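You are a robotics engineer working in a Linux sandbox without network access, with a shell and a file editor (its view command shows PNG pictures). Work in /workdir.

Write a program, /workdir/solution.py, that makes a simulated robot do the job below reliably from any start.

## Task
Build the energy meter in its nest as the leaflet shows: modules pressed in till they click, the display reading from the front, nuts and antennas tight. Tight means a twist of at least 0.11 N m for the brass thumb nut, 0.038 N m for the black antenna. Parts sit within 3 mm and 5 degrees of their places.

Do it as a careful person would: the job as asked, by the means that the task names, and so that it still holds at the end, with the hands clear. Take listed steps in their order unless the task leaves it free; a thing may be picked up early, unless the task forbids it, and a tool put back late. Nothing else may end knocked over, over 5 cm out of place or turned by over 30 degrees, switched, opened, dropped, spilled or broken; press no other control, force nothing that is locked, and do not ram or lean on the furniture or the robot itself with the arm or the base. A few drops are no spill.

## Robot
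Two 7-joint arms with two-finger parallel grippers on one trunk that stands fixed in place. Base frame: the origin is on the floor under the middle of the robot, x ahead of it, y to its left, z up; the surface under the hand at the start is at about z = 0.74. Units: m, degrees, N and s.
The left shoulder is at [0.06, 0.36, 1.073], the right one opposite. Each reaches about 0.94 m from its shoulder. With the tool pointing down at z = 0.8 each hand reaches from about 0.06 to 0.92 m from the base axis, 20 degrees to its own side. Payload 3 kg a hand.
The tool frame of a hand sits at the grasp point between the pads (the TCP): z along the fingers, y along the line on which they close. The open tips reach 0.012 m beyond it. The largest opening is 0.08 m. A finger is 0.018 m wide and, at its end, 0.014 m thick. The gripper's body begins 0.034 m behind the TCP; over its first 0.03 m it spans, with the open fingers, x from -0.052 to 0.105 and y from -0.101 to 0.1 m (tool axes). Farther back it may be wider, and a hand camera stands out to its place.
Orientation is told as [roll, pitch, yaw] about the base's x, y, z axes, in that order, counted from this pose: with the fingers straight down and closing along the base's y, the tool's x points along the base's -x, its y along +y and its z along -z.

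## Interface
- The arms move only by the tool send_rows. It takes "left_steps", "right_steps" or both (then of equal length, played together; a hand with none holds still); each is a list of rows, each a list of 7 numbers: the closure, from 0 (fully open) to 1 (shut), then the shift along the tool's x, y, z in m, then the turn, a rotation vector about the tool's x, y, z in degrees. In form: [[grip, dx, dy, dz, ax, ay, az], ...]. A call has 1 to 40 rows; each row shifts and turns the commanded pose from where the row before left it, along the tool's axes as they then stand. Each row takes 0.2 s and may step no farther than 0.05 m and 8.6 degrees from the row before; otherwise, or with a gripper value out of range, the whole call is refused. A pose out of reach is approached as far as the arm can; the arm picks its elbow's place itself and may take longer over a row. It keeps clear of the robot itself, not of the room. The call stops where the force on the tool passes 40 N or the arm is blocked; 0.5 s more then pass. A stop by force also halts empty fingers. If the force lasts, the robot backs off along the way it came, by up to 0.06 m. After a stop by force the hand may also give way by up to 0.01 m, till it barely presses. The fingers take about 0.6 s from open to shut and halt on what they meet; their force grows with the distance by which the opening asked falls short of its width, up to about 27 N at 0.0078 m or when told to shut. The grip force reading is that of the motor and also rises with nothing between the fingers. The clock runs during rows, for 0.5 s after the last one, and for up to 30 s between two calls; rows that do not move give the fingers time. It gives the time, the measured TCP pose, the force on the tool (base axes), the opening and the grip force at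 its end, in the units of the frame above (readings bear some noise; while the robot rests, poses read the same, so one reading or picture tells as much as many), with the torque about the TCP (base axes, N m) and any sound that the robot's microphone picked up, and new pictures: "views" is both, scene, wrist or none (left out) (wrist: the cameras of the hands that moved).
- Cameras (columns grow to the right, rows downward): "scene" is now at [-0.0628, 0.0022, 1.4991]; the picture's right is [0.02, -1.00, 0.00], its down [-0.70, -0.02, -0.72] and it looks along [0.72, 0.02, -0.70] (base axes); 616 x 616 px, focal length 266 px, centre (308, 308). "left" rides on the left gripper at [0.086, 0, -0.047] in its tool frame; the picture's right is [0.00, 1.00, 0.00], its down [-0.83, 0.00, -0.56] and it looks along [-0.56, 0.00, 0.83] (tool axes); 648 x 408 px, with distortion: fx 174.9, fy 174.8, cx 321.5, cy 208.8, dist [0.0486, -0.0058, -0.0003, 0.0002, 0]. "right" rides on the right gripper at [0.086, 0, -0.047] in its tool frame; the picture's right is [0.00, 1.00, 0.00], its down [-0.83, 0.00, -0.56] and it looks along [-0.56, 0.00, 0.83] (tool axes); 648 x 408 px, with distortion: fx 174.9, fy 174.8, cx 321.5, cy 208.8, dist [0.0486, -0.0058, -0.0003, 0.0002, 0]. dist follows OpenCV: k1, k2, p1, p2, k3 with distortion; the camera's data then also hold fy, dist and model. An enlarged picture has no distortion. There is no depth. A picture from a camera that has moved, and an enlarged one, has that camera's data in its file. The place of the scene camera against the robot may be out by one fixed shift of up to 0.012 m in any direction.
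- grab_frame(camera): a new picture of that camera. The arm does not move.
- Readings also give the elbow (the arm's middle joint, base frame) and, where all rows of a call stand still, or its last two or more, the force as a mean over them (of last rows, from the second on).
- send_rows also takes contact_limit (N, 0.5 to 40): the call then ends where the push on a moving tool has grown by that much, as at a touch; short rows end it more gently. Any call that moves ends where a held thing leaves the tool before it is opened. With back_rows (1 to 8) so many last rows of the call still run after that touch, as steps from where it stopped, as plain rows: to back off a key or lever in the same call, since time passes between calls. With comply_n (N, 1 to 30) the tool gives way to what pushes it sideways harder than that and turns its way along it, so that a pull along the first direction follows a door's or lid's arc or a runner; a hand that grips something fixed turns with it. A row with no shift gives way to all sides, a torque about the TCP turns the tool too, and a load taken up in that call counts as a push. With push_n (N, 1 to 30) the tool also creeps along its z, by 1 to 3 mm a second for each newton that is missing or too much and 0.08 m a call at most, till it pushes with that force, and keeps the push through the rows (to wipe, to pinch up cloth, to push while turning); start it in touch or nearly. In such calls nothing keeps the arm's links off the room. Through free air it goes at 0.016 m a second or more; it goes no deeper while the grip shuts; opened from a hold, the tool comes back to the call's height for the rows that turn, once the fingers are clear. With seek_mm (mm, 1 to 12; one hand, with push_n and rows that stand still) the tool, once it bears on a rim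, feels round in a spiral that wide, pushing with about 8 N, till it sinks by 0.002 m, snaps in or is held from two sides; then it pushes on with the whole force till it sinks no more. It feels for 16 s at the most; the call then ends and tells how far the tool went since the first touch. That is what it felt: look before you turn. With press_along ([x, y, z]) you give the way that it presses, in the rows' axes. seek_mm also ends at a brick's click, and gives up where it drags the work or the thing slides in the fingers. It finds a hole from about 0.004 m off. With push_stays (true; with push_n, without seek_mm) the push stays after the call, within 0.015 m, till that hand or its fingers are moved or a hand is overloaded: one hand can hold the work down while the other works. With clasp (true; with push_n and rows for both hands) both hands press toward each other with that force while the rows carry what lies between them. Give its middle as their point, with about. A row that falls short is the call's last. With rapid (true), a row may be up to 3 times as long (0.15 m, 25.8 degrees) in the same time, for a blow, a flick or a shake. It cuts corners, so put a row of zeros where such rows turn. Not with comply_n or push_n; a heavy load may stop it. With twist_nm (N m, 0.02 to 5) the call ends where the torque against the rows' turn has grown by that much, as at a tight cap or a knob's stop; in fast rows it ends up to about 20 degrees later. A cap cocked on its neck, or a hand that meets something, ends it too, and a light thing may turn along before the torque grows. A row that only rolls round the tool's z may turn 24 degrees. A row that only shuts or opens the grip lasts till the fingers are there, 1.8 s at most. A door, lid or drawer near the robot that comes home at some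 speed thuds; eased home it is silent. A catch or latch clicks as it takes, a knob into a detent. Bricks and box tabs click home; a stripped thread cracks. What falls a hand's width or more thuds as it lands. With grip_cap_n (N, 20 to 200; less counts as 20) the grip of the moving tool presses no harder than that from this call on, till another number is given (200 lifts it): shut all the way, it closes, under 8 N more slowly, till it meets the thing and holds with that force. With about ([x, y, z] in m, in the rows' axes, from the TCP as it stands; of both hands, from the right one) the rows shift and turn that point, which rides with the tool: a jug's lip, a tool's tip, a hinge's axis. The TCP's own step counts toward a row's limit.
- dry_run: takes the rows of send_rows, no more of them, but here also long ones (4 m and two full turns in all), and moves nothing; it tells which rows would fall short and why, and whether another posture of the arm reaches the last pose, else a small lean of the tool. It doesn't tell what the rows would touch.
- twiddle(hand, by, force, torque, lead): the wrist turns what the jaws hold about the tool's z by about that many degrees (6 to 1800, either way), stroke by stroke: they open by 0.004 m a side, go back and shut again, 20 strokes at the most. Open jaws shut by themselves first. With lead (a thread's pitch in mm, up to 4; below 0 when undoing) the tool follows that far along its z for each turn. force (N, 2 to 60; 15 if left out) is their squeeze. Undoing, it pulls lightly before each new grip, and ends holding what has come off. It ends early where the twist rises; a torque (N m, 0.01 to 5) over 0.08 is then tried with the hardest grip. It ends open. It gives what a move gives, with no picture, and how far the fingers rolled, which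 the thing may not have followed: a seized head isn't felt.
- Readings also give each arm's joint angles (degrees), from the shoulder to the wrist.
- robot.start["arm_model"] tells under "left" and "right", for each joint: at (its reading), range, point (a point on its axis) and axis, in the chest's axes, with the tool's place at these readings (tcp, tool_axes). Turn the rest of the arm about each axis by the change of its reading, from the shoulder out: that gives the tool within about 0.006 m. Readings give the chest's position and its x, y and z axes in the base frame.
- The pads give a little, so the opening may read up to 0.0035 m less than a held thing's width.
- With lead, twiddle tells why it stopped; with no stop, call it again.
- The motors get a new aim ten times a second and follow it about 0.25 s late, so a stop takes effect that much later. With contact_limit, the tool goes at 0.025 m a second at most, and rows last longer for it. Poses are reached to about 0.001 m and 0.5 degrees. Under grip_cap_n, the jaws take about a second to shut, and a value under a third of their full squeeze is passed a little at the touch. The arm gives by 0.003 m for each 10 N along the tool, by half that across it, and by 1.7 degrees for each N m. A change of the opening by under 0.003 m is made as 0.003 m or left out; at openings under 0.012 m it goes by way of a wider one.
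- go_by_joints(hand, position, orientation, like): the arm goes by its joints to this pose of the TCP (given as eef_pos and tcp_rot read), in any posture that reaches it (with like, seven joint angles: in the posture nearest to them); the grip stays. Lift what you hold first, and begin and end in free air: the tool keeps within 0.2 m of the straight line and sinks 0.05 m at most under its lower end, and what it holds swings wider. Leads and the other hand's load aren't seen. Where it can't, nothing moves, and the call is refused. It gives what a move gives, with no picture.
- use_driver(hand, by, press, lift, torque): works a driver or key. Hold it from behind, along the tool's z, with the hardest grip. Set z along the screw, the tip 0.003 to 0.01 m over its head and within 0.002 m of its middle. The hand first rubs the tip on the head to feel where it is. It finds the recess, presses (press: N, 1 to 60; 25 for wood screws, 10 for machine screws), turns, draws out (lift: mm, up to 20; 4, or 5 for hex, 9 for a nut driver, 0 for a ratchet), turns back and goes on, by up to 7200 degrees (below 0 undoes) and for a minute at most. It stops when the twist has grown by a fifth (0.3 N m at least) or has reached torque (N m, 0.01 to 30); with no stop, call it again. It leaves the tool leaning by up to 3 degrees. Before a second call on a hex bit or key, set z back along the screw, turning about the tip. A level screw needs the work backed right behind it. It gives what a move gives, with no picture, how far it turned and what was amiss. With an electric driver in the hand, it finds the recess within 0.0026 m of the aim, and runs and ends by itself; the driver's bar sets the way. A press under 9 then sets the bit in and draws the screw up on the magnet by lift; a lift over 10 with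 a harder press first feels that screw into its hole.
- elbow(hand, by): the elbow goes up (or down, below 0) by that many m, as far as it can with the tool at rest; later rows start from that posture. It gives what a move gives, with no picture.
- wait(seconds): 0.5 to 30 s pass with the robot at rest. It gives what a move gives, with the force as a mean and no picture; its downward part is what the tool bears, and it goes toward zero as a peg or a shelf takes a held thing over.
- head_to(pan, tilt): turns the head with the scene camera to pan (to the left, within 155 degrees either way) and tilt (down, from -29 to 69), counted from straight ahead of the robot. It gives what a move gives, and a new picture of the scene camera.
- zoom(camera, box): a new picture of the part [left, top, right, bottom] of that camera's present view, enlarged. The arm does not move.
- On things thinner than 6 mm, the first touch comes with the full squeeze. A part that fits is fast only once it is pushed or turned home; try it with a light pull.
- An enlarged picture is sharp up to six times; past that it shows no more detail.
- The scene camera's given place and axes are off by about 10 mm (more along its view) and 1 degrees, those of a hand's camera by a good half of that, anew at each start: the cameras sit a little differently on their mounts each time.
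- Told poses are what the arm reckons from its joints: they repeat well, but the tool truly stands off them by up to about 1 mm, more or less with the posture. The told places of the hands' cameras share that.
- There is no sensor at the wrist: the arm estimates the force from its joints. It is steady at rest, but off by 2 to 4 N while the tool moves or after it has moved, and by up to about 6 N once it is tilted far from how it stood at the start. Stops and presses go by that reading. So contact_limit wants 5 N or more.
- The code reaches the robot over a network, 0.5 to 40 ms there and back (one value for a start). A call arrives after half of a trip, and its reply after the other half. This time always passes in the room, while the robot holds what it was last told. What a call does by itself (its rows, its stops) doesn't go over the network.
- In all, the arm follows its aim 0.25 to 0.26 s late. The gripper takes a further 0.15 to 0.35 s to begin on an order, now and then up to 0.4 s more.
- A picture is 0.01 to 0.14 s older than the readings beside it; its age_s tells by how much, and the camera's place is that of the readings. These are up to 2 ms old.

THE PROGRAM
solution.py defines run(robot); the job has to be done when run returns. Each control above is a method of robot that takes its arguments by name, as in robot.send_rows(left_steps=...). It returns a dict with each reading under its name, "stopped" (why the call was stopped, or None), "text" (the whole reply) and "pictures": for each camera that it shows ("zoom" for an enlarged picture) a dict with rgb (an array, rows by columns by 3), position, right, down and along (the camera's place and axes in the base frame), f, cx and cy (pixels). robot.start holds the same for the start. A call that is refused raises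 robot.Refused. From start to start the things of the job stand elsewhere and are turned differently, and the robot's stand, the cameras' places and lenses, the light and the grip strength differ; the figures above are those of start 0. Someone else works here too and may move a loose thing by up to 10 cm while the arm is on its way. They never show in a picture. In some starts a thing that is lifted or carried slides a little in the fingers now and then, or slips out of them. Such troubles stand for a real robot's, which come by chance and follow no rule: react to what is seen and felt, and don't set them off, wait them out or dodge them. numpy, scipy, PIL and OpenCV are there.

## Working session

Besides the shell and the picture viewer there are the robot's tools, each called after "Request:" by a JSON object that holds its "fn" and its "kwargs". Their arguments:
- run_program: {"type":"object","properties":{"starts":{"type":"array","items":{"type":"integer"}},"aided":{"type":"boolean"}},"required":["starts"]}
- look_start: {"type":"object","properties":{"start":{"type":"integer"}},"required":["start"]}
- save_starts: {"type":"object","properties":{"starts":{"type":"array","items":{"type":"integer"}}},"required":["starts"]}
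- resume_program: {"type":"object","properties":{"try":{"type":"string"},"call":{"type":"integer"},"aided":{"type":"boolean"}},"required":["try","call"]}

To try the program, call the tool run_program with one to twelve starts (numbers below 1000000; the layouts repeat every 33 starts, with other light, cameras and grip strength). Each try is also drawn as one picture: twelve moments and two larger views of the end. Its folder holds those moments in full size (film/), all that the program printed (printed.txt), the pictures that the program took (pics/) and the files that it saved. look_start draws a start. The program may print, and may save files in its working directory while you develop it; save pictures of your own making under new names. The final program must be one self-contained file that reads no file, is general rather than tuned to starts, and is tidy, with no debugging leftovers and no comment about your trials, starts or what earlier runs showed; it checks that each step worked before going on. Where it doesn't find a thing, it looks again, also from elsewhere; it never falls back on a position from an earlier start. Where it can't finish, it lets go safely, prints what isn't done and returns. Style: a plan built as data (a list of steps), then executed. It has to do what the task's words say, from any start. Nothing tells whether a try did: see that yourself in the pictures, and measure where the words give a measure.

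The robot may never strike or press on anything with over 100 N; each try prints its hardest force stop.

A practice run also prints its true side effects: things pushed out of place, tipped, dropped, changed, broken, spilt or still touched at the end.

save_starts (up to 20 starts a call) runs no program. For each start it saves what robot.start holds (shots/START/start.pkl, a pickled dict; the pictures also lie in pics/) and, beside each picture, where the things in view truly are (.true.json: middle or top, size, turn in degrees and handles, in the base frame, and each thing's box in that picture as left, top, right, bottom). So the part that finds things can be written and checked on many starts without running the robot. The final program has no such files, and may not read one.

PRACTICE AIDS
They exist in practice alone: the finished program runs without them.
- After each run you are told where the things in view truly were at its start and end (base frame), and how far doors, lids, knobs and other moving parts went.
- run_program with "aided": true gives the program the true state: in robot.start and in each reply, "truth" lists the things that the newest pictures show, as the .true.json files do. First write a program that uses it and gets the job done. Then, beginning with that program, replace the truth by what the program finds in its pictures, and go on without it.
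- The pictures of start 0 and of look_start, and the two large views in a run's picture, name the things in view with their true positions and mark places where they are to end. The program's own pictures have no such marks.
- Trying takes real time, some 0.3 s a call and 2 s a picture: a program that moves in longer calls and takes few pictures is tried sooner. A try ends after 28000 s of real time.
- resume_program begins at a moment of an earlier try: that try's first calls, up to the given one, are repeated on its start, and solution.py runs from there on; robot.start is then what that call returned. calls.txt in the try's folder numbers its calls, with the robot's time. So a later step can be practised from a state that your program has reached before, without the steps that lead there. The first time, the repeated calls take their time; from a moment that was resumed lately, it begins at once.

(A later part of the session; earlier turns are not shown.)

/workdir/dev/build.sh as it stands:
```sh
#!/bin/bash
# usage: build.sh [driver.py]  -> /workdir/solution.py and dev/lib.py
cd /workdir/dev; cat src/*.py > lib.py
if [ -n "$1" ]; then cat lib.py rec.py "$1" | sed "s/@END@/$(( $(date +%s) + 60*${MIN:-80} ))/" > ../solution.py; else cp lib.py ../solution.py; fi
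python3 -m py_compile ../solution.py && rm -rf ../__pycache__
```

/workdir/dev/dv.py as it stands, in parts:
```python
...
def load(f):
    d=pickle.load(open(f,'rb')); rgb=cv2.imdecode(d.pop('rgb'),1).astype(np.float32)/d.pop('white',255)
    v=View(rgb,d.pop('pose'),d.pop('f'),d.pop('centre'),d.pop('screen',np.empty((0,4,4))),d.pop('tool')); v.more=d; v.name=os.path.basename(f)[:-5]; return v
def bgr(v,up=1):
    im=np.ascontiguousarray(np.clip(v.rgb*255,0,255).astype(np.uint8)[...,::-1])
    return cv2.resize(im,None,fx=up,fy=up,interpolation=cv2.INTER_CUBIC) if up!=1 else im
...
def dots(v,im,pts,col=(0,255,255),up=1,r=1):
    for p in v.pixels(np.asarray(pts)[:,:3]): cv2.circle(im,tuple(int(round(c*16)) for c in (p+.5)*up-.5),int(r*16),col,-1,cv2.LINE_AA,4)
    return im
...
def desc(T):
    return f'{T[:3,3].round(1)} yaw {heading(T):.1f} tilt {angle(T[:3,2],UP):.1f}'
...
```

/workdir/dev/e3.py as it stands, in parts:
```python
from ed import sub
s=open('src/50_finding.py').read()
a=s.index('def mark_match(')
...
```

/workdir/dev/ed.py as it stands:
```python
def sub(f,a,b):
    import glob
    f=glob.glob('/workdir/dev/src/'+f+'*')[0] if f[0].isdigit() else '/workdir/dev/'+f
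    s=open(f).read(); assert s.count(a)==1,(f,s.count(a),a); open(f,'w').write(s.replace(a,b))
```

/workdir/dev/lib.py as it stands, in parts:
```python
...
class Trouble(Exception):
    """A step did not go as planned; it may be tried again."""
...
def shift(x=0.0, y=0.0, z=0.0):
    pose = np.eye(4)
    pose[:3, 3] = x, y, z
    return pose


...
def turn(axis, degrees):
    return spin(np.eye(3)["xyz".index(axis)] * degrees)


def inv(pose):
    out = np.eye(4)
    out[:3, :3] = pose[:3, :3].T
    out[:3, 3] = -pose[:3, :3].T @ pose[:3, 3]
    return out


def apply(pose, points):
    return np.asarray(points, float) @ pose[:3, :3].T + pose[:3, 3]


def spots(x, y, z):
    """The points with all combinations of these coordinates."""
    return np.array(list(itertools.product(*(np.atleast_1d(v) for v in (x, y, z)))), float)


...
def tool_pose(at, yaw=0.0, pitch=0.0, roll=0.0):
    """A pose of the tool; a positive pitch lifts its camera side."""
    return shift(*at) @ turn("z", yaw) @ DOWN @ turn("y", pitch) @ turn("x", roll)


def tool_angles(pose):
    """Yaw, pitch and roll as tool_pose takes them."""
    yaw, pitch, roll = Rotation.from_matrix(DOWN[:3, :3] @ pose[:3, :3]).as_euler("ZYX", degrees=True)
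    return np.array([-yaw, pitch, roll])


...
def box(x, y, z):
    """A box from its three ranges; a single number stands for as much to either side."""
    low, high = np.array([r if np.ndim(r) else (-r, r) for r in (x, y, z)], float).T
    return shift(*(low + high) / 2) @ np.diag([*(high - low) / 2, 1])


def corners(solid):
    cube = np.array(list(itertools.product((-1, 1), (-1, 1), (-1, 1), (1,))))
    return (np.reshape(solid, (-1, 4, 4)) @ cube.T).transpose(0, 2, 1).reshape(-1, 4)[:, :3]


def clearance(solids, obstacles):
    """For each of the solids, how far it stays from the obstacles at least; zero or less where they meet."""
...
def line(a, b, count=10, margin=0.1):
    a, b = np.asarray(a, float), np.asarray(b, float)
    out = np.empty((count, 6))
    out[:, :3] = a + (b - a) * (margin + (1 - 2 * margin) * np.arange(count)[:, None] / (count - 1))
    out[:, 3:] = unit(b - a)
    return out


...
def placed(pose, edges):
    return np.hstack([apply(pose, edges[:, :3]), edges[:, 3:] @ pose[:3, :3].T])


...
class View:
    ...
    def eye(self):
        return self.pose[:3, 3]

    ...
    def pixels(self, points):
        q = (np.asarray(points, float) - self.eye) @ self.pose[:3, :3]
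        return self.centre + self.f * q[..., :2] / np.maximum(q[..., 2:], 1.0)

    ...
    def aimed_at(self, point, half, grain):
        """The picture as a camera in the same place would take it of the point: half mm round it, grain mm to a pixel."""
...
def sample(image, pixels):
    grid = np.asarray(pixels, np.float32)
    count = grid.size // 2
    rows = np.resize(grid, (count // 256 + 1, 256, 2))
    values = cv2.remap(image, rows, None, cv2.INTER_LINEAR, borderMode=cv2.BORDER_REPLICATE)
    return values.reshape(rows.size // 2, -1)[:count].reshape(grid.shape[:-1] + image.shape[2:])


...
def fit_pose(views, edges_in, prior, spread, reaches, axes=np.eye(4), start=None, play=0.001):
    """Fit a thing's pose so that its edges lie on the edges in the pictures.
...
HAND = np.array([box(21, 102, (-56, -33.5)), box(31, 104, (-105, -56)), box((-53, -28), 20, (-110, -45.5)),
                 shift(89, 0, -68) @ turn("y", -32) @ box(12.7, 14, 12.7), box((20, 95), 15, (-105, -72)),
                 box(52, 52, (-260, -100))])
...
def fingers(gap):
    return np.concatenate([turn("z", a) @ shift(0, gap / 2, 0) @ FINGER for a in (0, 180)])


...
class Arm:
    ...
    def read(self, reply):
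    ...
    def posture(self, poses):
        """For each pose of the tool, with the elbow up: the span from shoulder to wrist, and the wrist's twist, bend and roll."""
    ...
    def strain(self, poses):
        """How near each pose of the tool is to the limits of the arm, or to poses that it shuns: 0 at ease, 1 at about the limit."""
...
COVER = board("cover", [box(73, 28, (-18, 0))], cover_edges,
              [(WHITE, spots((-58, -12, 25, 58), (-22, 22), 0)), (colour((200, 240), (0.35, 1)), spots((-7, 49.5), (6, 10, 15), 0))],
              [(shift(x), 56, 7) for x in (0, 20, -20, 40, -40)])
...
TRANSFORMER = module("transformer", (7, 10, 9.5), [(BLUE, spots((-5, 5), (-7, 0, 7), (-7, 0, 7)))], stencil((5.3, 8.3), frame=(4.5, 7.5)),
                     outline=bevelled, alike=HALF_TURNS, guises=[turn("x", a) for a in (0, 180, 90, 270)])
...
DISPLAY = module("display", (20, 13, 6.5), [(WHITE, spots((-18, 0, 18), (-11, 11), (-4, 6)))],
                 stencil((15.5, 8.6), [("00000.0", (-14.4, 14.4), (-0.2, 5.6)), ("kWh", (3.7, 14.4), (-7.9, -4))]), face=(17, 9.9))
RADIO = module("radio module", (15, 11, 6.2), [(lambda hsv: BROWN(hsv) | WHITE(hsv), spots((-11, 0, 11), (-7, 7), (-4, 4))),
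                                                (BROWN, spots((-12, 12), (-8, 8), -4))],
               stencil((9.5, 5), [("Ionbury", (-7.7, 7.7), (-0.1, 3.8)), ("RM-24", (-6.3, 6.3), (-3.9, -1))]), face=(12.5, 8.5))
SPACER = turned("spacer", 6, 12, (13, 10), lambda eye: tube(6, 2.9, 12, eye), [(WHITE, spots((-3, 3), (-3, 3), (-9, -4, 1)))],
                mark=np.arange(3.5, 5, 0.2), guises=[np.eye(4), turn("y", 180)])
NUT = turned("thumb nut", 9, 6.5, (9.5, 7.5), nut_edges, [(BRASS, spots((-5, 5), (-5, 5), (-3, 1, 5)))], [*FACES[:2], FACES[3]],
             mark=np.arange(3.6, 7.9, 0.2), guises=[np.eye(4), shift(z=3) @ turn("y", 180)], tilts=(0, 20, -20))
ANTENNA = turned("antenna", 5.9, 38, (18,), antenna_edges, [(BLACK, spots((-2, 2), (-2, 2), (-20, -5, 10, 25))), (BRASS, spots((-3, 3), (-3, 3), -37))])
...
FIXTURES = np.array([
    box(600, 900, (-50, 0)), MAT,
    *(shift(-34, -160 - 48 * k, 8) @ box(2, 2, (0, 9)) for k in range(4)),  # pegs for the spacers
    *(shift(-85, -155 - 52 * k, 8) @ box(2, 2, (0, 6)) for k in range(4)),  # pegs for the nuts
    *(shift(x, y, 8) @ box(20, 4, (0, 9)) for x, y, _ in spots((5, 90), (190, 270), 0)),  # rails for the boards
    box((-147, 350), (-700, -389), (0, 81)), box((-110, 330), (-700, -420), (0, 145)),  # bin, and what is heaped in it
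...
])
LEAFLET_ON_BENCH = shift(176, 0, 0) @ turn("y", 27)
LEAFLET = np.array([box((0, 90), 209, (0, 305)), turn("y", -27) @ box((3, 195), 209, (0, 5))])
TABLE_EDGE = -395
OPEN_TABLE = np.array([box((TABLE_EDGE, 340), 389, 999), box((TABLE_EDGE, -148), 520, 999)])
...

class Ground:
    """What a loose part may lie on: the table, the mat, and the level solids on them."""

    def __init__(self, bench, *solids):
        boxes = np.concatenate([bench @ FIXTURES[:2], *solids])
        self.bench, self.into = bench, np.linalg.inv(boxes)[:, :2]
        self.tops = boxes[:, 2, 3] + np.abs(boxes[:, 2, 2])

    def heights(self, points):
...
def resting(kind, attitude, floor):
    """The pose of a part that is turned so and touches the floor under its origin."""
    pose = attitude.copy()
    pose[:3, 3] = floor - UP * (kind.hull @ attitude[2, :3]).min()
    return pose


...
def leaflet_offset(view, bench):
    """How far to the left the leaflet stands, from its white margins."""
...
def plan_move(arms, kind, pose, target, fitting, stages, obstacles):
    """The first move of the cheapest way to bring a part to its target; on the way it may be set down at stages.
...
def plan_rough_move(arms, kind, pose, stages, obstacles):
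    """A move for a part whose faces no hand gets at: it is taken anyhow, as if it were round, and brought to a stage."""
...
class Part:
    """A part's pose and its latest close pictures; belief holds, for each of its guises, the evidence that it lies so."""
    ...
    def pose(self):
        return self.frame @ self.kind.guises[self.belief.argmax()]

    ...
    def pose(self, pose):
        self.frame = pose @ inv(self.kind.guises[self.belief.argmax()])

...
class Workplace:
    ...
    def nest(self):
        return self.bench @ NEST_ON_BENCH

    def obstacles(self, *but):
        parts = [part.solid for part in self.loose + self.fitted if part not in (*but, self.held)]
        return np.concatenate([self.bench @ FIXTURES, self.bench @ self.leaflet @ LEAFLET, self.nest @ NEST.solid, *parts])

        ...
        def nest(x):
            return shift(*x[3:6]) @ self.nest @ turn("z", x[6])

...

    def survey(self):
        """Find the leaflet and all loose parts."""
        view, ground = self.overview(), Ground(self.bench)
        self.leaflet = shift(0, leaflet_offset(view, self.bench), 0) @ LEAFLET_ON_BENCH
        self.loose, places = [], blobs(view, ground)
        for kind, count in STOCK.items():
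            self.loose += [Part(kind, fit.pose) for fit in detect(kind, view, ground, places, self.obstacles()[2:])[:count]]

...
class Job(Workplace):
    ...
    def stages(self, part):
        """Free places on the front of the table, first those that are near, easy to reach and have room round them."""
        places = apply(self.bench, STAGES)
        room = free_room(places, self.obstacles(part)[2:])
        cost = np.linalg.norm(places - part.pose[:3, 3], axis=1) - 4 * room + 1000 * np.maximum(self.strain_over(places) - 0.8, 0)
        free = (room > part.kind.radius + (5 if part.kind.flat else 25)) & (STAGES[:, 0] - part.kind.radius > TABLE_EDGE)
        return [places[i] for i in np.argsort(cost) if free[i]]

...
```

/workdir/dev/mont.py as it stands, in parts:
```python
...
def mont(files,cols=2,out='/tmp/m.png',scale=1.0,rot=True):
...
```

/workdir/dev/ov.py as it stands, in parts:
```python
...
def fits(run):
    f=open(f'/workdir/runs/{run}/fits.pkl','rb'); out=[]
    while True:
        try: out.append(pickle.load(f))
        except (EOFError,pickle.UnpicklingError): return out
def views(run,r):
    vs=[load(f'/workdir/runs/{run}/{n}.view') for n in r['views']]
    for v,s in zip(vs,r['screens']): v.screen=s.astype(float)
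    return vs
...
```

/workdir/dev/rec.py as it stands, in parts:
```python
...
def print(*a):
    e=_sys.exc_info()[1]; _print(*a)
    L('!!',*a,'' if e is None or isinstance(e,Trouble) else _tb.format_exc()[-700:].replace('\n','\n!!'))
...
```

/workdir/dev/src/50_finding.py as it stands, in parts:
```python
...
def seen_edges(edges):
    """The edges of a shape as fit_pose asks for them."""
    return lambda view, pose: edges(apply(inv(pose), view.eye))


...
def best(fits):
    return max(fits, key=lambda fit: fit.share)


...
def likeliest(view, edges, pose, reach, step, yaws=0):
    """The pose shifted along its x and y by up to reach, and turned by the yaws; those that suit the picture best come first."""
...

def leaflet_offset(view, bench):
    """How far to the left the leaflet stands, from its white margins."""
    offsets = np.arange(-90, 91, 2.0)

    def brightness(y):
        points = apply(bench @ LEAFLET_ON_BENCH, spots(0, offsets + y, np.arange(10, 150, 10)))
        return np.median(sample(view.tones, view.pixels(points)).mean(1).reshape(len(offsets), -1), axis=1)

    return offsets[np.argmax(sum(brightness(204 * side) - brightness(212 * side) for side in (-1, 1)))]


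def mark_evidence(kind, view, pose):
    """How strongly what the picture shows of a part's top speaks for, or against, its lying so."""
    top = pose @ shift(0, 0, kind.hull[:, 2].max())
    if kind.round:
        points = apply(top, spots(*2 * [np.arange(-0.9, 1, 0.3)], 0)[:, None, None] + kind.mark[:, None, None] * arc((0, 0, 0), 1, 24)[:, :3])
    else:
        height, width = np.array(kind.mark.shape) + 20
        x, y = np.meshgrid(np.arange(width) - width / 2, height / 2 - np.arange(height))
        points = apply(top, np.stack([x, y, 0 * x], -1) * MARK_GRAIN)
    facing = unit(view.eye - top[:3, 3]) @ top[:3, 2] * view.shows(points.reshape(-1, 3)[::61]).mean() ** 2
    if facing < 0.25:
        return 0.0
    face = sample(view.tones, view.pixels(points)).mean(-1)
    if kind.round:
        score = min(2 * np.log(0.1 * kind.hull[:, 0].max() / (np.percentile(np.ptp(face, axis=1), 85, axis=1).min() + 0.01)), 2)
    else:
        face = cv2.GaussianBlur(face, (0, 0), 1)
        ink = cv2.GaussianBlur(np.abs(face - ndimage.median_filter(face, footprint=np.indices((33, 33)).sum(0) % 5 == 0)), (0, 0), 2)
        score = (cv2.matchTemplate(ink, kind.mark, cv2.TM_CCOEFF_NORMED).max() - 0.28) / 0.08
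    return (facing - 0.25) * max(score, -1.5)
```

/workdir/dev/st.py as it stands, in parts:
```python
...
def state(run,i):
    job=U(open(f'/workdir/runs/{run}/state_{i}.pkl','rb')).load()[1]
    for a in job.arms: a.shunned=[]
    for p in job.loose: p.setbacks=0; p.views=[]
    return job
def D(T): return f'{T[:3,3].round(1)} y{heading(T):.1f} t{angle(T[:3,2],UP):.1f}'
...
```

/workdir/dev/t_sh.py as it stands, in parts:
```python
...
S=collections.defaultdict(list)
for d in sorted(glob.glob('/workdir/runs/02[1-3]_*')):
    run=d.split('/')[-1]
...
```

```bash
cd /workdir/dev; cat > t_cor.py <<'E'
from st import *
import sys,time
rng=np.random.default_rng(int(sys.argv[1]))
for run in sys.argv[2:]:
    job=state(run,3); print(run,'bench',job.bench[:2,3].round(),'leaflet',job.leaflet[1,3])
    keep=[p for p in job.loose if p.kind in (NUT,ANTENNA,DISPLAY,RADIO,COVER)]
    far=[p for p in job.loose if p.kind in(TRANSFORMER,SPACER) and apply(inv(job.bench),p.pose[:3,3])[0]>200]
    ly=job.leaflet[1,3]
    for i in range(9):
        k=TRANSFORMER if i%3 else SPACER
        far.append(Part(k,resting(k,turn('z',rng.uniform(0,360))@(turn('y',90) if i%3 else np.eye(4)),apply(job.bench,(rng.uniform(200,262),rng.uniform(-350,ly-232),0)))))
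    for p in far:
        job.loose=keep+[p]; st=job.stages(p)[:6]; t=time.time(); ob=job.obstacles(p)
        m=plan_move(job.arms,p.kind,p.pose,job.nest@shift(-22,0,15.9) if p.kind is TRANSFORMER else job.nest@shift(-80,21,18.4),True,st,ob); tag='ok'
        if m.cost==np.inf: m=plan_rough_move(job.arms,p.kind,p.pose,st,ob); tag='rough'
        print('  ',p.kind.name[:4],apply(inv(job.bench),p.pose[:3,3]).round(),*((tag,m.arm.name,tool_angles(p.pose@m.grasp).round(),'cost %.1f strain %.2f'%(m.cost,m.arm.strain((p.pose@m.grasp)[None])[0])) if m else ['NONE']),'%.0fs'%(time.time()-t),flush=True)
E
export OMP_NUM_THREADS=1; ./p t_cor.py 1 023_start{12,10} >/tmp/a & ./p t_cor.py 2 023_start{13,9} > /tmp/b; wait; cat /tmp/a /tmp/b
```

```text
023_start12 bench [695. -10.] leaflet 2.0
   tran [ 236. -304.    7.] NONE 0s
   spac [ 259. -333.   12.] NONE 0s
   tran [ 219. -299.    7.] NONE 0s
   tran [ 225. -284.    7.] NONE 0s
   spac [ 247. -285.   12.] NONE 0s
   tran [ 249. -314.    7.] NONE 0s
   tran [ 208. -302.    7.] NONE 0s
   spac [ 216. -260.   12.] ok right [-167.   35.    0.] cost 3.3 strain 0.97 0s
   tran [ 230. -232.    7.] NONE 0s
   tran [ 245. -285.    7.] NONE 0s
023_start10 bench [645.  40.] leaflet -4.0
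   tran [ 252. -299.    7.] NONE 0s
   spac [ 210. -239.   12.] ok right [ 70. -35.  -0.] cost 2.8 strain 0.51 0s
   tran [ 207. -279.    7.] rough right [ 45. -12.  -0.] cost 2.1 strain 0.51 0s
   tran [ 238. -245.    7.] rough right [ 60. -24.  -0.] cost 9.5 strain 1.11 0s
   spac [ 233. -298.   12.] rough right [-75.   0. -16.] cost 2.1 strain 0.63 0s
   tran [ 240. -253.    7.] rough right [ 45. -24.   0.] cost 2.5 strain 0.80 0s
   tran [ 216. -254.    7.] ok right [ 33. -24.  -0.] cost 5.3 strain 0.33 4s
   spac [ 232. -264.   12.] ok right [ 48. -24.  -0.] cost 2.8 strain 0.66 0s
   tran [ 251. -272.    7.] ok right [ 53. -24.   0.] cost 12.7 strain 1.22 7s
   tran [ 212. -259.    7.] ok right [-167.   24.   -0.] cost 5.7 strain 0.69 5s
023_start13 bench [695. -60.] leaflet -50.0
   spac [ 219. -295.   12.] rough right [-98.  23. -17.] cost 7.1 strain 1.19 0s
   tran [ 237. -300.    7.] NONE 0s
   tran [ 203. -331.    7.] NONE 0s
   spac [ 235. -340.   12.] NONE 0s
   tran [ 241. -321.    7.] NONE 0s
   tran [ 260. -304.    7.] NONE 0s
   spac [ 212. -326.   12.] rough right [-90.   0. -16.] cost 6.4 strain 1.21 0s
   tran [ 255. -297.    7.] NONE 0s
   tran [ 257. -318.    7.] NONE 0s
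023_start9 bench [645.  40.] leaflet 38.0
   tran [ 211. -209.    7.] ok right [ 25. -24.  -0.] cost 5.6 strain 0.52 5s
   spac [ 252. -231.   12.] ok right [ 45. -35.   0.] cost 3.2 strain 0.81 0s
   spac [ 216. -326.   12.] ok right [-60. -24.  -0.] cost 3.0 strain 0.76 0s
   spac [ 207. -334.   12.] ok right [115.  24.   0.] cost 3.1 strain 0.66 0s
   tran [ 255. -244.    7.] rough right [ 45. -24.   0.] cost 6.4 strain 1.21 0s
   tran [ 240. -287.    7.] rough right [ 47. -12.   8.] cost 2.9 strain 0.97 0s
   spac [ 237. -216.   12.] ok right [ 51. -35.   0.] cost 3.1 strain 0.65 0s
   tran [ 255. -254.    7.] rough right [ 45. -24.   0.] cost 6.2 strain 1.19 0s
   tran [ 231. -242.    7.] ok right [ 29. -24.   0.] cost 5.4 strain 0.37 4s
   spac [ 232. -316.   12.] ok right [137.  35.   0.] cost 3.1 strain 0.46 0s
   tran [ 202. -240.    7.] ok right [ 36. -12.   0.] cost 5.3 strain 0.51 4s
   tran [ 256. -220.    7.] NONE 0s
```

```bash
cd /workdir/dev; cat > t_cv.py <<'E'
from ov import *
from st import state
ims=[]
for run in sys.argv[1:]:
    job=state(run,2); r=[r for r in fits(run) if r['tag']=='detect'][0]; v=views(run,r)[0]
    p=v.aimed_at(apply(job.bench,(200,-330,40)),260,0.68); im=bgr(p)
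    for b in [*(job.bench@FIXTURES[-4:-2]),*(job.bench@job.leaflet@LEAFLET)]:
        c=corners(b)
        for i in range(8):
            for j in (1,2,4):
                if not i&j: dots(p,im,line(c[i],c[i|j],40,0))
    dots(p,im,np.array([q.pose[:3,3] for q in job.loose]),(0,0,255),r=2); ims.append(im)
    print(run,[(q.kind.name[:3],apply(inv(job.bench),q.pose[:3,3]).round().tolist()) for q in job.loose if q.kind in(TRANSFORMER,SPACER)])
mont(ims,2,rot=False)
E
./p t_cv.py 023_start12 023_start13; grep -i -A8 '"bin\|leaflet\|tray' ../shots/12/pics/000_scene.true.json | head -40; python3 -c "
import json
t=json.load(open('/workdir/shots/13/pics/000_scene.true.json'))
t=t if isinstance(t,list) else t['things']
for a in t: print(a['name'],a['centre'],a.get('size'))"
```

```text
023_start12 [('tra', [236.0, -304.0, 7.0]), ('tra', [131.0, -313.0, 15.0]), ('tra', [-7.0, -246.0, 15.0]), ('spa', [96.0, -80.0, 20.0]), ('spa', [-181.0, -325.0, 12.0]), ('spa', [155.0, -136.0, 12.0]), ('spa', [180.0, 13.0, 6.0])]
023_start13 [('tra', [102.0, -82.0, 15.0]), ('tra', [154.0, -254.0, 7.0]), ('spa', [20.0, -331.0, 20.0]), ('spa', [123.0, -308.0, 20.0]), ('spa', [-259.0, -254.0, 12.0]), ('spa', [156.0, 45.0, 6.0])]
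green power board [0.739, 0.19, 0.765] [0.18, 0.056, 0.017]
purple logic board [0.56, 0.178, 0.752] [0.18, 0.056, 0.013]
white meter cover [0.537, -0.045, 0.753] [0.146, 0.056, 0.018]
cream spacer [0.715, -0.393, 0.76] [0.012, 0.012, 0.024]
cream spacer [0.432, -0.311, 0.752] [0.012, 0.012, 0.024]
cream spacer [0.805, -0.422, 0.746] [0.012, 0.012, 0.024]
cream spacer [0.821, -0.371, 0.76] [0.012, 0.012, 0.024]
black supply module [0.797, -0.225, 0.756] [0.022, 0.034, 0.016]
blue transformer [0.8, -0.143, 0.755] [0.014, 0.02, 0.019]
blue transformer [0.938, -0.277, 0.747] [0.014, 0.02, 0.019]
blue transformer [0.848, -0.314, 0.75] [0.014, 0.02, 0.019]
display module [0.73, -0.245, 0.754] [0.04, 0.026, 0.013]
brown radio module [0.72, -0.306, 0.754] [0.03, 0.022, 0.013]
brass thumb nut [0.61, -0.215, 0.754] [0.018, 0.018, 0.013]
brass thumb nut [0.61, -0.267, 0.754] [0.018, 0.018, 0.013]
brass thumb nut [0.61, -0.319, 0.754] [0.018, 0.018, 0.013]
```

View /tmp/m.png

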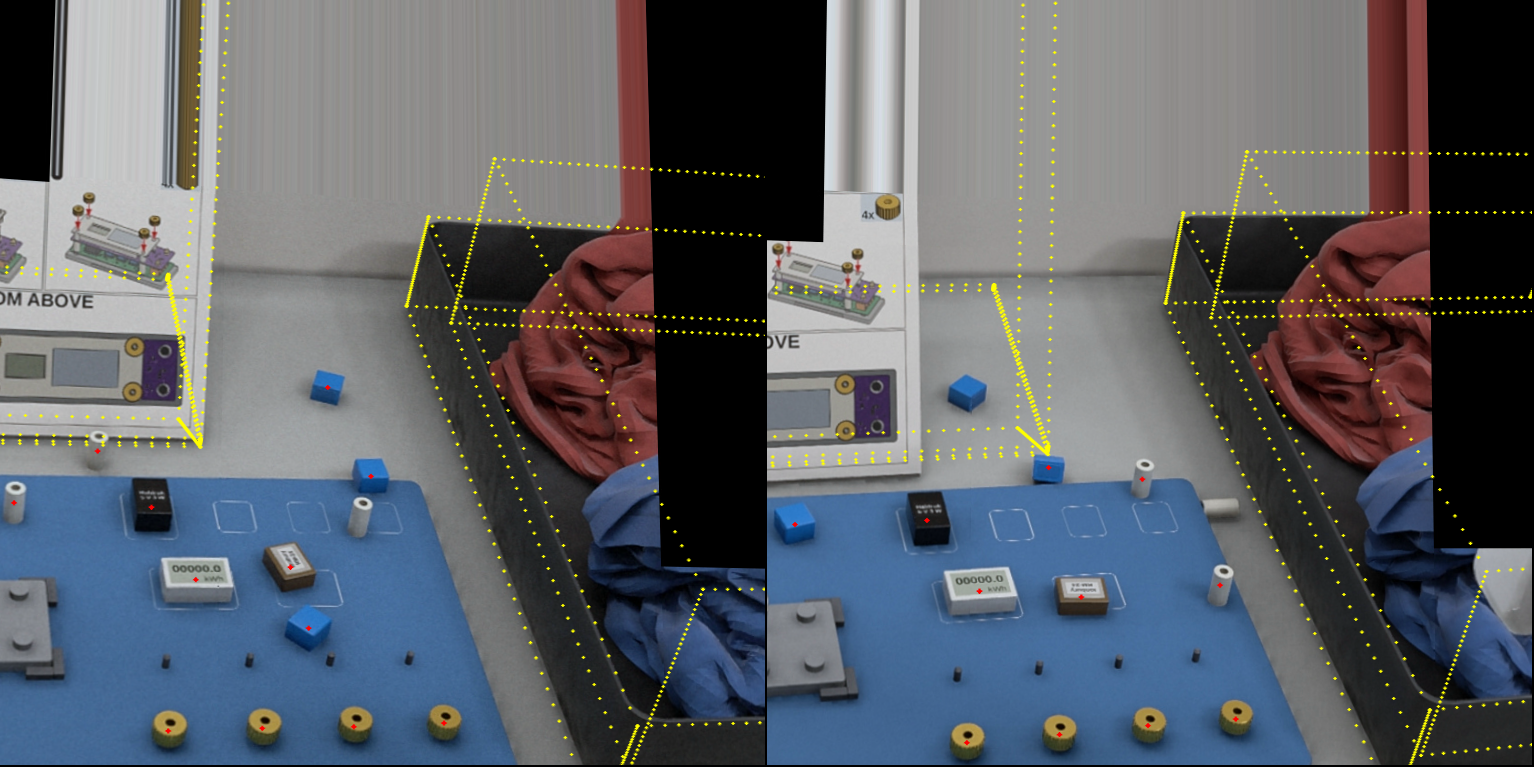

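```bash
cd /workdir/dev; cat > t_lf.py <<'E'
from ov import *
from st import state
ims=[]; done=set()
for d in sorted(glob.glob('/workdir/runs/02[1-3]_*'),reverse=True):
    run=d.split('/')[-1]
    if run[4:] in done: continue
    try: job=state(run,1); r=[r for r in fits(run) if r['tag']=='detect'][0]
    except Exception: continue
    done.add(run[4:]); v=views(run,r)[0]; off=leaflet_offset(v,job.bench)
    y,h=np.meshgrid(np.arange(330,-330,-1.),np.arange(130,-20,-1.))
    im=np.ascontiguousarray(np.clip(sample(v.rgb,v.pixels(apply(job.bench@LEAFLET_ON_BENCH,np.stack([0*y,y,h],-1))))*255,0,255).astype(np.uint8)[...,::-1])
    for s in(-209,209): cv2.line(im,(int(330-off-s),0),(int(330-off-s),40),(0,0,255),1)
    cv2.putText(im,f'{run} {off}',(5,145),0,.5,(0,0,255),1); ims.append(im)
mont(ims,2,rot=False)
E
./p t_lf.py
```

```text
(no output)
```

View /tmp/m.png

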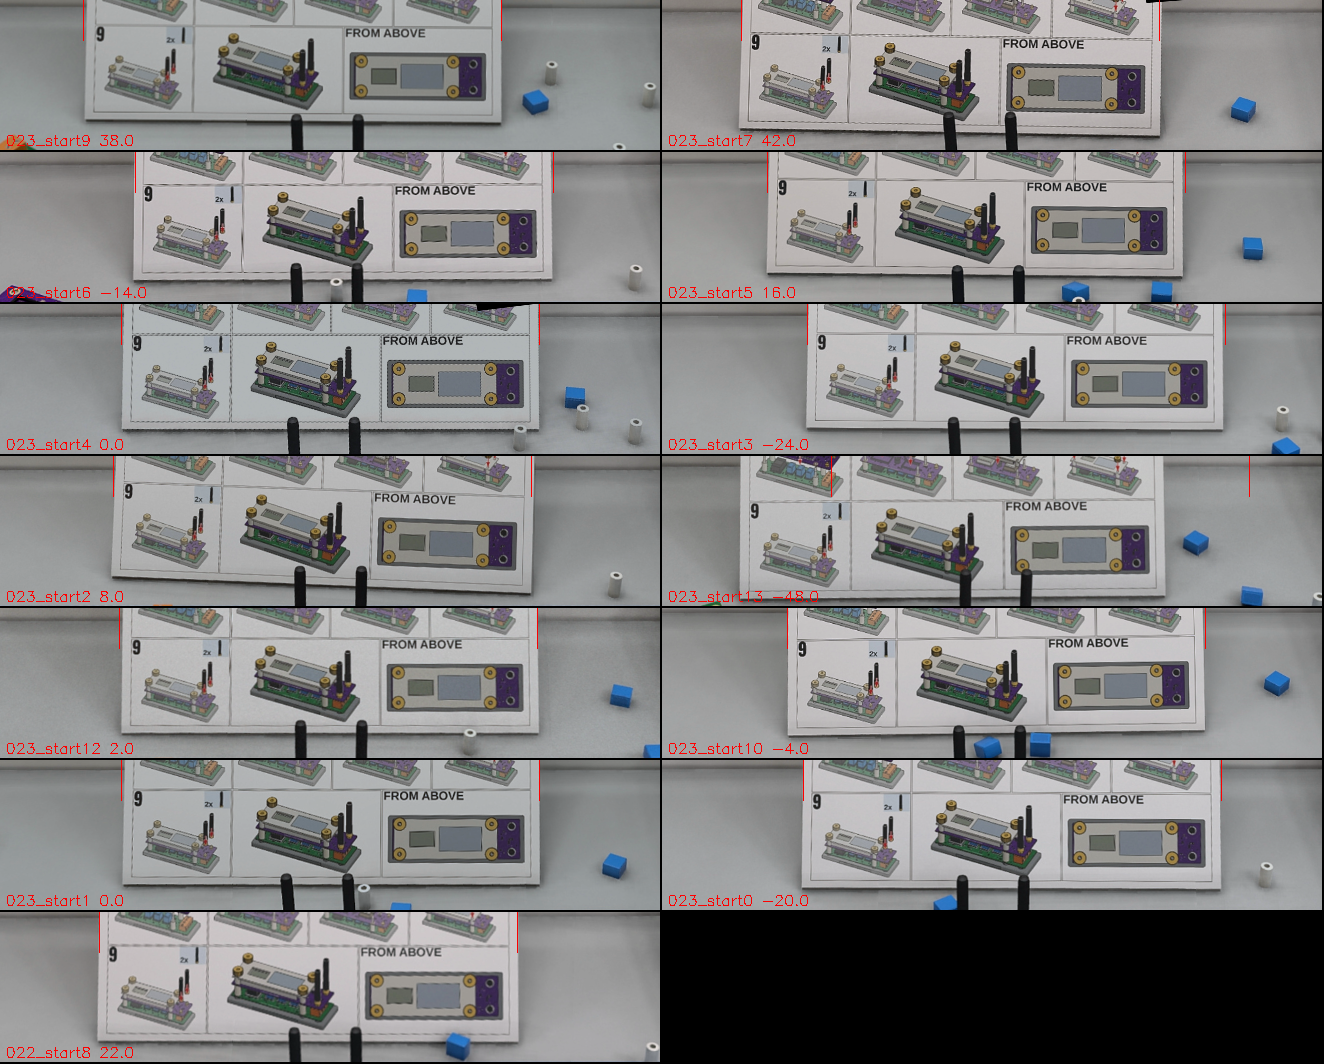

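```bash
cd /workdir/dev; python3 - <<'E'
from ed import sub
sub('45','''LEAFLET_ON_BENCH = shift(176, 0, 0) @ turn("y", 27)
LEAFLET = np.array([box((0, 90), 209, (0, 305)), turn("y", -27) @ box((3, 195), 209, (0, 5))])
''','''LEAFLET_ON_BENCH = shift(176, 0, 0)
LEAFLET = np.array([turn("y", 27) @ box((0, 90), 209, (0, 305)), box((3, 195), 209, (0, 5))])
''')
sub('45','''class Ground:''','''def leaflet_edges(_):
    """The sides and the foot of the leaflet, and the lines between its lowest panels."""
    uprights = [line((0, y, 6), (0, y, height), count) for y, height, count in ((208, 150, 24), (-208, 150, 24), (99, 99, 8), (-51, 99, 8))]
    return placed(turn("y", 27), np.vstack([*uprights, *(line((0, -208, z), (0, 208, z), count) for z, count in ((6, 24), (99, 12)))]))


class Ground:''')
s=open('src/50_finding.py').read()
a=s.index('def leaflet_offset('); b=s.index('def mark_evidence(')
s=s[:a]+s[b:]
open('src/50_finding.py','w').write(s)
sub('70','''        self.leaflet = shift(0, leaflet_offset(view, self.bench), 0) @ LEAFLET_ON_BENCH
''','''        self.leaflet = inv(self.bench) @ self.find_leaflet(view)
''')
sub('70','''    def survey(self):''','''    def find_leaflet(self, view):
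        return best(fit_pose([view], seen_edges(leaflet_edges), start, [5, 5, 0.1, 0.02, 0.02, 1], (5, 3, 2, 2))
                    for start in likeliest(view, leaflet_edges, self.bench @ LEAFLET_ON_BENCH, 64, 4, np.arange(-4, 5))[:12]).pose

    def survey(self):''')
s=open('t_lf.py').read()
s=s.replace('off=leaflet_offset(v,job.bench)','import time; t=time.time(); P=job.find_leaflet(v); Q=inv(job.bench)@P; off=0; print(run,desc(Q),"%.2f"%fit_pose([v],seen_edges(leaflet_edges),P,[5,5,.1,.02,.02,1],(2,)).share,round(time.time()-t,1))').replace('job.bench@LEAFLET_ON_BENCH,','P@turn("y",27),')
open('t_lf.py','w').write(s)
s=open('st.py').read()
s=s.replace("    for a in job.arms: a.shunned=[]\n","    for a in job.arms: a.shunned=[]\n    if job.leaflet[2,2]<.95: job.leaflet=job.leaflet@turn('y',-27)\n")
open('st.py','w').write(s)
E
./build.sh; ./p t_lf.py
```

```text
023_start9 [181.4  37.1   0. ] yaw -0.4 tilt 0.0 0.87 0.5
023_start7 [164.4  41.1   0. ] yaw -1.4 tilt 0.0 0.86 0.5
023_start6 [171.4 -12.8   0. ] yaw 0.3 tilt 0.0 0.99 0.5
023_start5 [179.  18.  -0.] yaw -0.7 tilt 0.0 0.99 0.5
023_start4 [175.1  -0.4  -0. ] yaw -0.0 tilt 0.0 0.95 0.5
023_start3 [175.8 -22.2  -0. ] yaw -0.5 tilt 0.0 0.97 0.5
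023_start2 [165.4  11.3   0. ] yaw -3.7 tilt 0.0 0.85 0.5
023_start13 [150.9  39.3   0. ] yaw 0.6 tilt 0.0 1.00 0.5
023_start12 [175.3   0.2  -0. ] yaw -0.0 tilt 0.0 0.97 0.5
023_start10 [175.7  -4.9  -0. ] yaw 1.2 tilt 0.0 0.98 0.5
023_start1 [176.3  -1.2  -0. ] yaw 0.0 tilt 0.0 0.99 0.5
023_start0 [170.8 -18.9  -0. ] yaw -0.1 tilt 0.0 0.99 0.5
022_start8 [168.8  21.4   0. ] yaw 0.0 tilt 0.0 0.88 0.5
```

View /tmp/m.png

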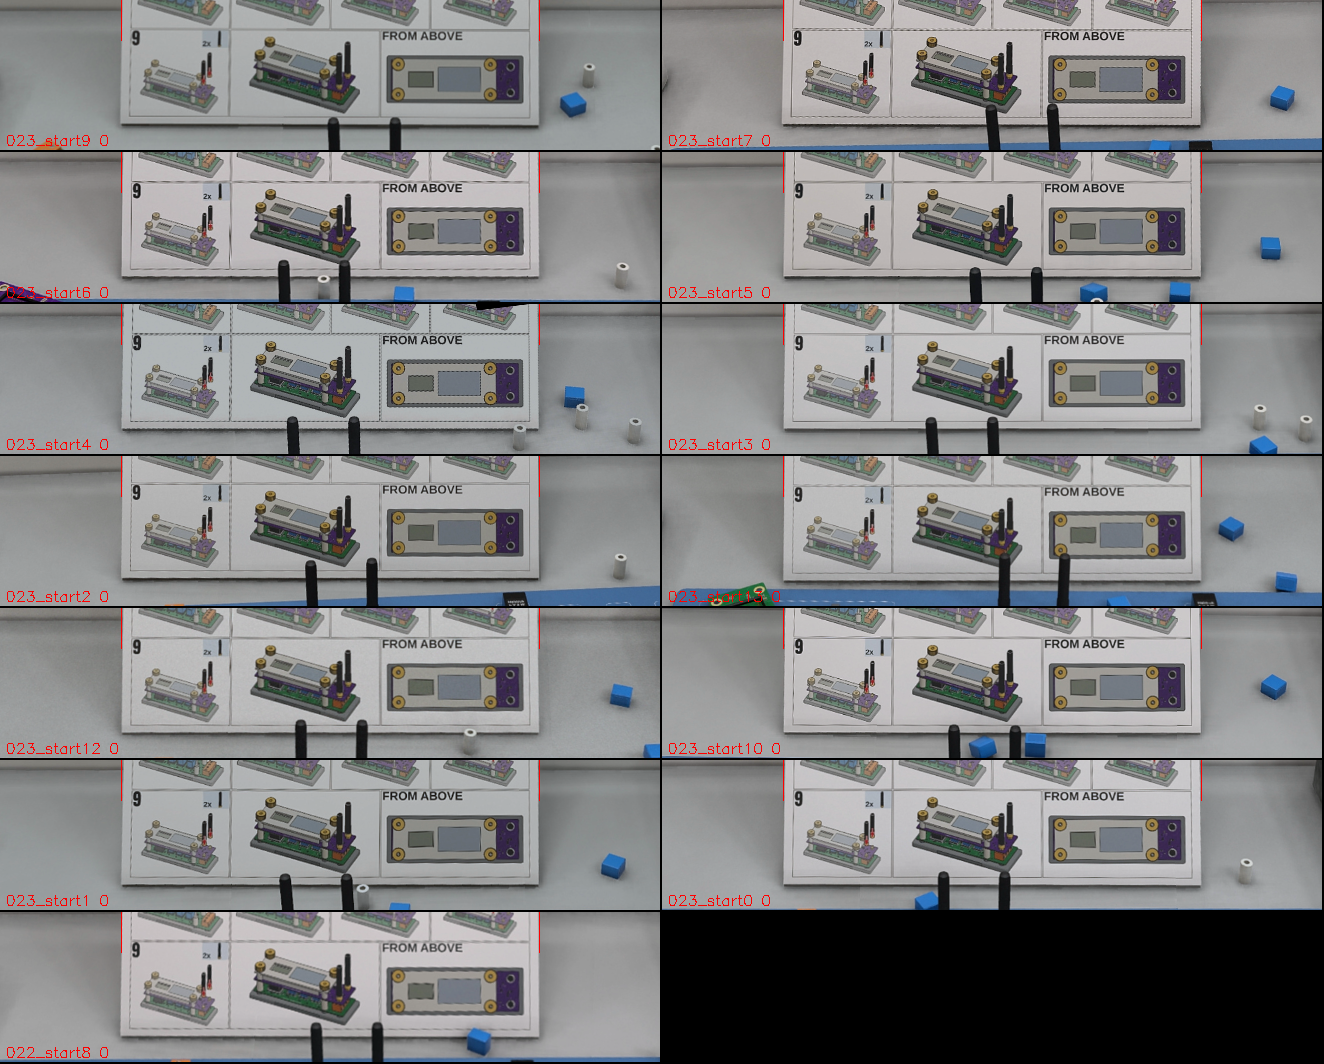

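```bash
cd /workdir/dev; python3 - <<'E'
from ed import sub
sub('70','''        return best(fit_pose([view], seen_edges(leaflet_edges), start, [5, 5, 0.1, 0.02, 0.02, 1], (5, 3, 2, 2))
                    for start in likeliest(view, leaflet_edges, self.bench @ LEAFLET_ON_BENCH, 64, 4, np.arange(-4, 5))[:12]).pose
''','''        fit = best(fit_pose([view], seen_edges(leaflet_edges), start, [5, 5, 0.1, 0.02, 0.02, 1], (5, 3, 2, 2))
                   for start in likeliest(view, leaflet_edges, self.bench @ LEAFLET_ON_BENCH, 80, 4, np.arange(-7, 8))[:12])
        if fit.share < 0.45:
            raise Trouble("the leaflet is not to be seen")
        return fit.pose
''')
E
./build.sh; cat > t_bf.py <<'E'
from st import *
import sys
for run,leaf,at in (('023_start12',(175.3,0.2,0),(243,-306,7)),('023_start13',(150.9,39.3,.6),(243,-217,7)),('023_start10',(175.7,-4.9,1.2),(259,-300,7))):
    job=state(run,3); job.leaflet=shift(*leaf[:2],0)@turn('z',leaf[2]); job.loose=[]; ob=job.obstacles(); arm=job.arms[1]; P=apply(job.bench,at)
    O=np.array([tool_pose(P,y,p,r) for y,p,r in spots(np.arange(-180,180,5),np.arange(-65,66,5),np.arange(-25,26,5))])
    rows=[]
    for dx,dz,up in spots((-6,0,6),(8,12),(0,3,6)):
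        T=shift(0,0,up)@O@shift(dx,0,-dz); span=arm.posture(T)[0]; s=arm.strain(T); k=np.flatnonzero(s<1.28); T=T[k]
        cf=clearance(T[:,None]@fingers(31),ob); ch=clearance(T[:,None]@HAND,ob); ok=(cf>.3)
        rows+=[(a,b,c,dx,dz,up,*tool_angles(t)) for a,b,c,t in zip(s[k][ok],cf[ok],ch[ok],T[ok]) if c>-12]
    R=np.array(rows); print(run,P,len(R))
    for lim in (-10,-5,0,2,5,10):
        Q=R[R[:,2]>lim]; print(' hand clear >',lim,len(Q),Q[Q[:,0].argmin()] if len(Q) else '')
E
./p t_bf.py
```

```text
023_start12 [ 937.54 -316.07  746.73] 82
 hand clear > -10 56 [  0.96   0.71  -5.49  -6.    12.     6.    45.   -30.    25.  ]
 hand clear > -5 27 [  0.96   0.71  -4.99  -6.    12.     6.    50.   -30.    25.  ]
 hand clear > 0 4 [  1.07   0.41   1.03  -6.    12.     6.    50.   -25.    25.  ]
 hand clear > 2 1 [   1.23    0.41    2.31    6.     12.      6.   -120.     25.    -25.  ]
 hand clear > 5 0 
 hand clear > 10 0 
023_start13 [ 938.16 -277.16  746.18] 1126
 hand clear > -10 916 [   0.88    0.96   -2.52   -6.     12.      6.   -150.     55.      0.  ]
 hand clear > -5 424 [   0.88    0.96   -2.52   -6.     12.      6.   -150.     55.      0.  ]
 hand clear > 0 132 [   0.94    4.92    0.45    6.     12.      6.   -125.     55.    -20.  ]
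 hand clear > 2 59 [   1.      5.87    2.17    0.     12.      6.   -145.     55.      0.  ]
 hand clear > 5 10 [   1.11    3.      5.48    0.     12.      6.   -130.     50.    -10.  ]
 hand clear > 10 1 [   1.26    0.76   10.55   -6.     12.      6.   -130.     45.     -5.  ]
023_start10 [ 903.32 -260.78  746.42] 1157
 hand clear > -10 945 [  0.54   0.41  -0.45   0.    12.     6.    45.   -20.    20.  ]
 hand clear > -5 584 [  0.54   0.41  -0.45   0.    12.     6.    45.   -20.    20.  ]
 hand clear > 0 348 [  0.56   0.41   0.19   0.    12.     6.    50.   -20.    20.  ]
 hand clear > 2 249 [   0.56    0.41    4.97    6.     12.      6.   -100.     25.    -25.  ]
 hand clear > 5 98 [   0.61    2.59    6.93    6.     12.      6.   -110.     25.    -20.  ]
 hand clear > 10 5 [   0.68    2.59   10.39    6.     12.      6.   -105.     25.    -20.  ]
```

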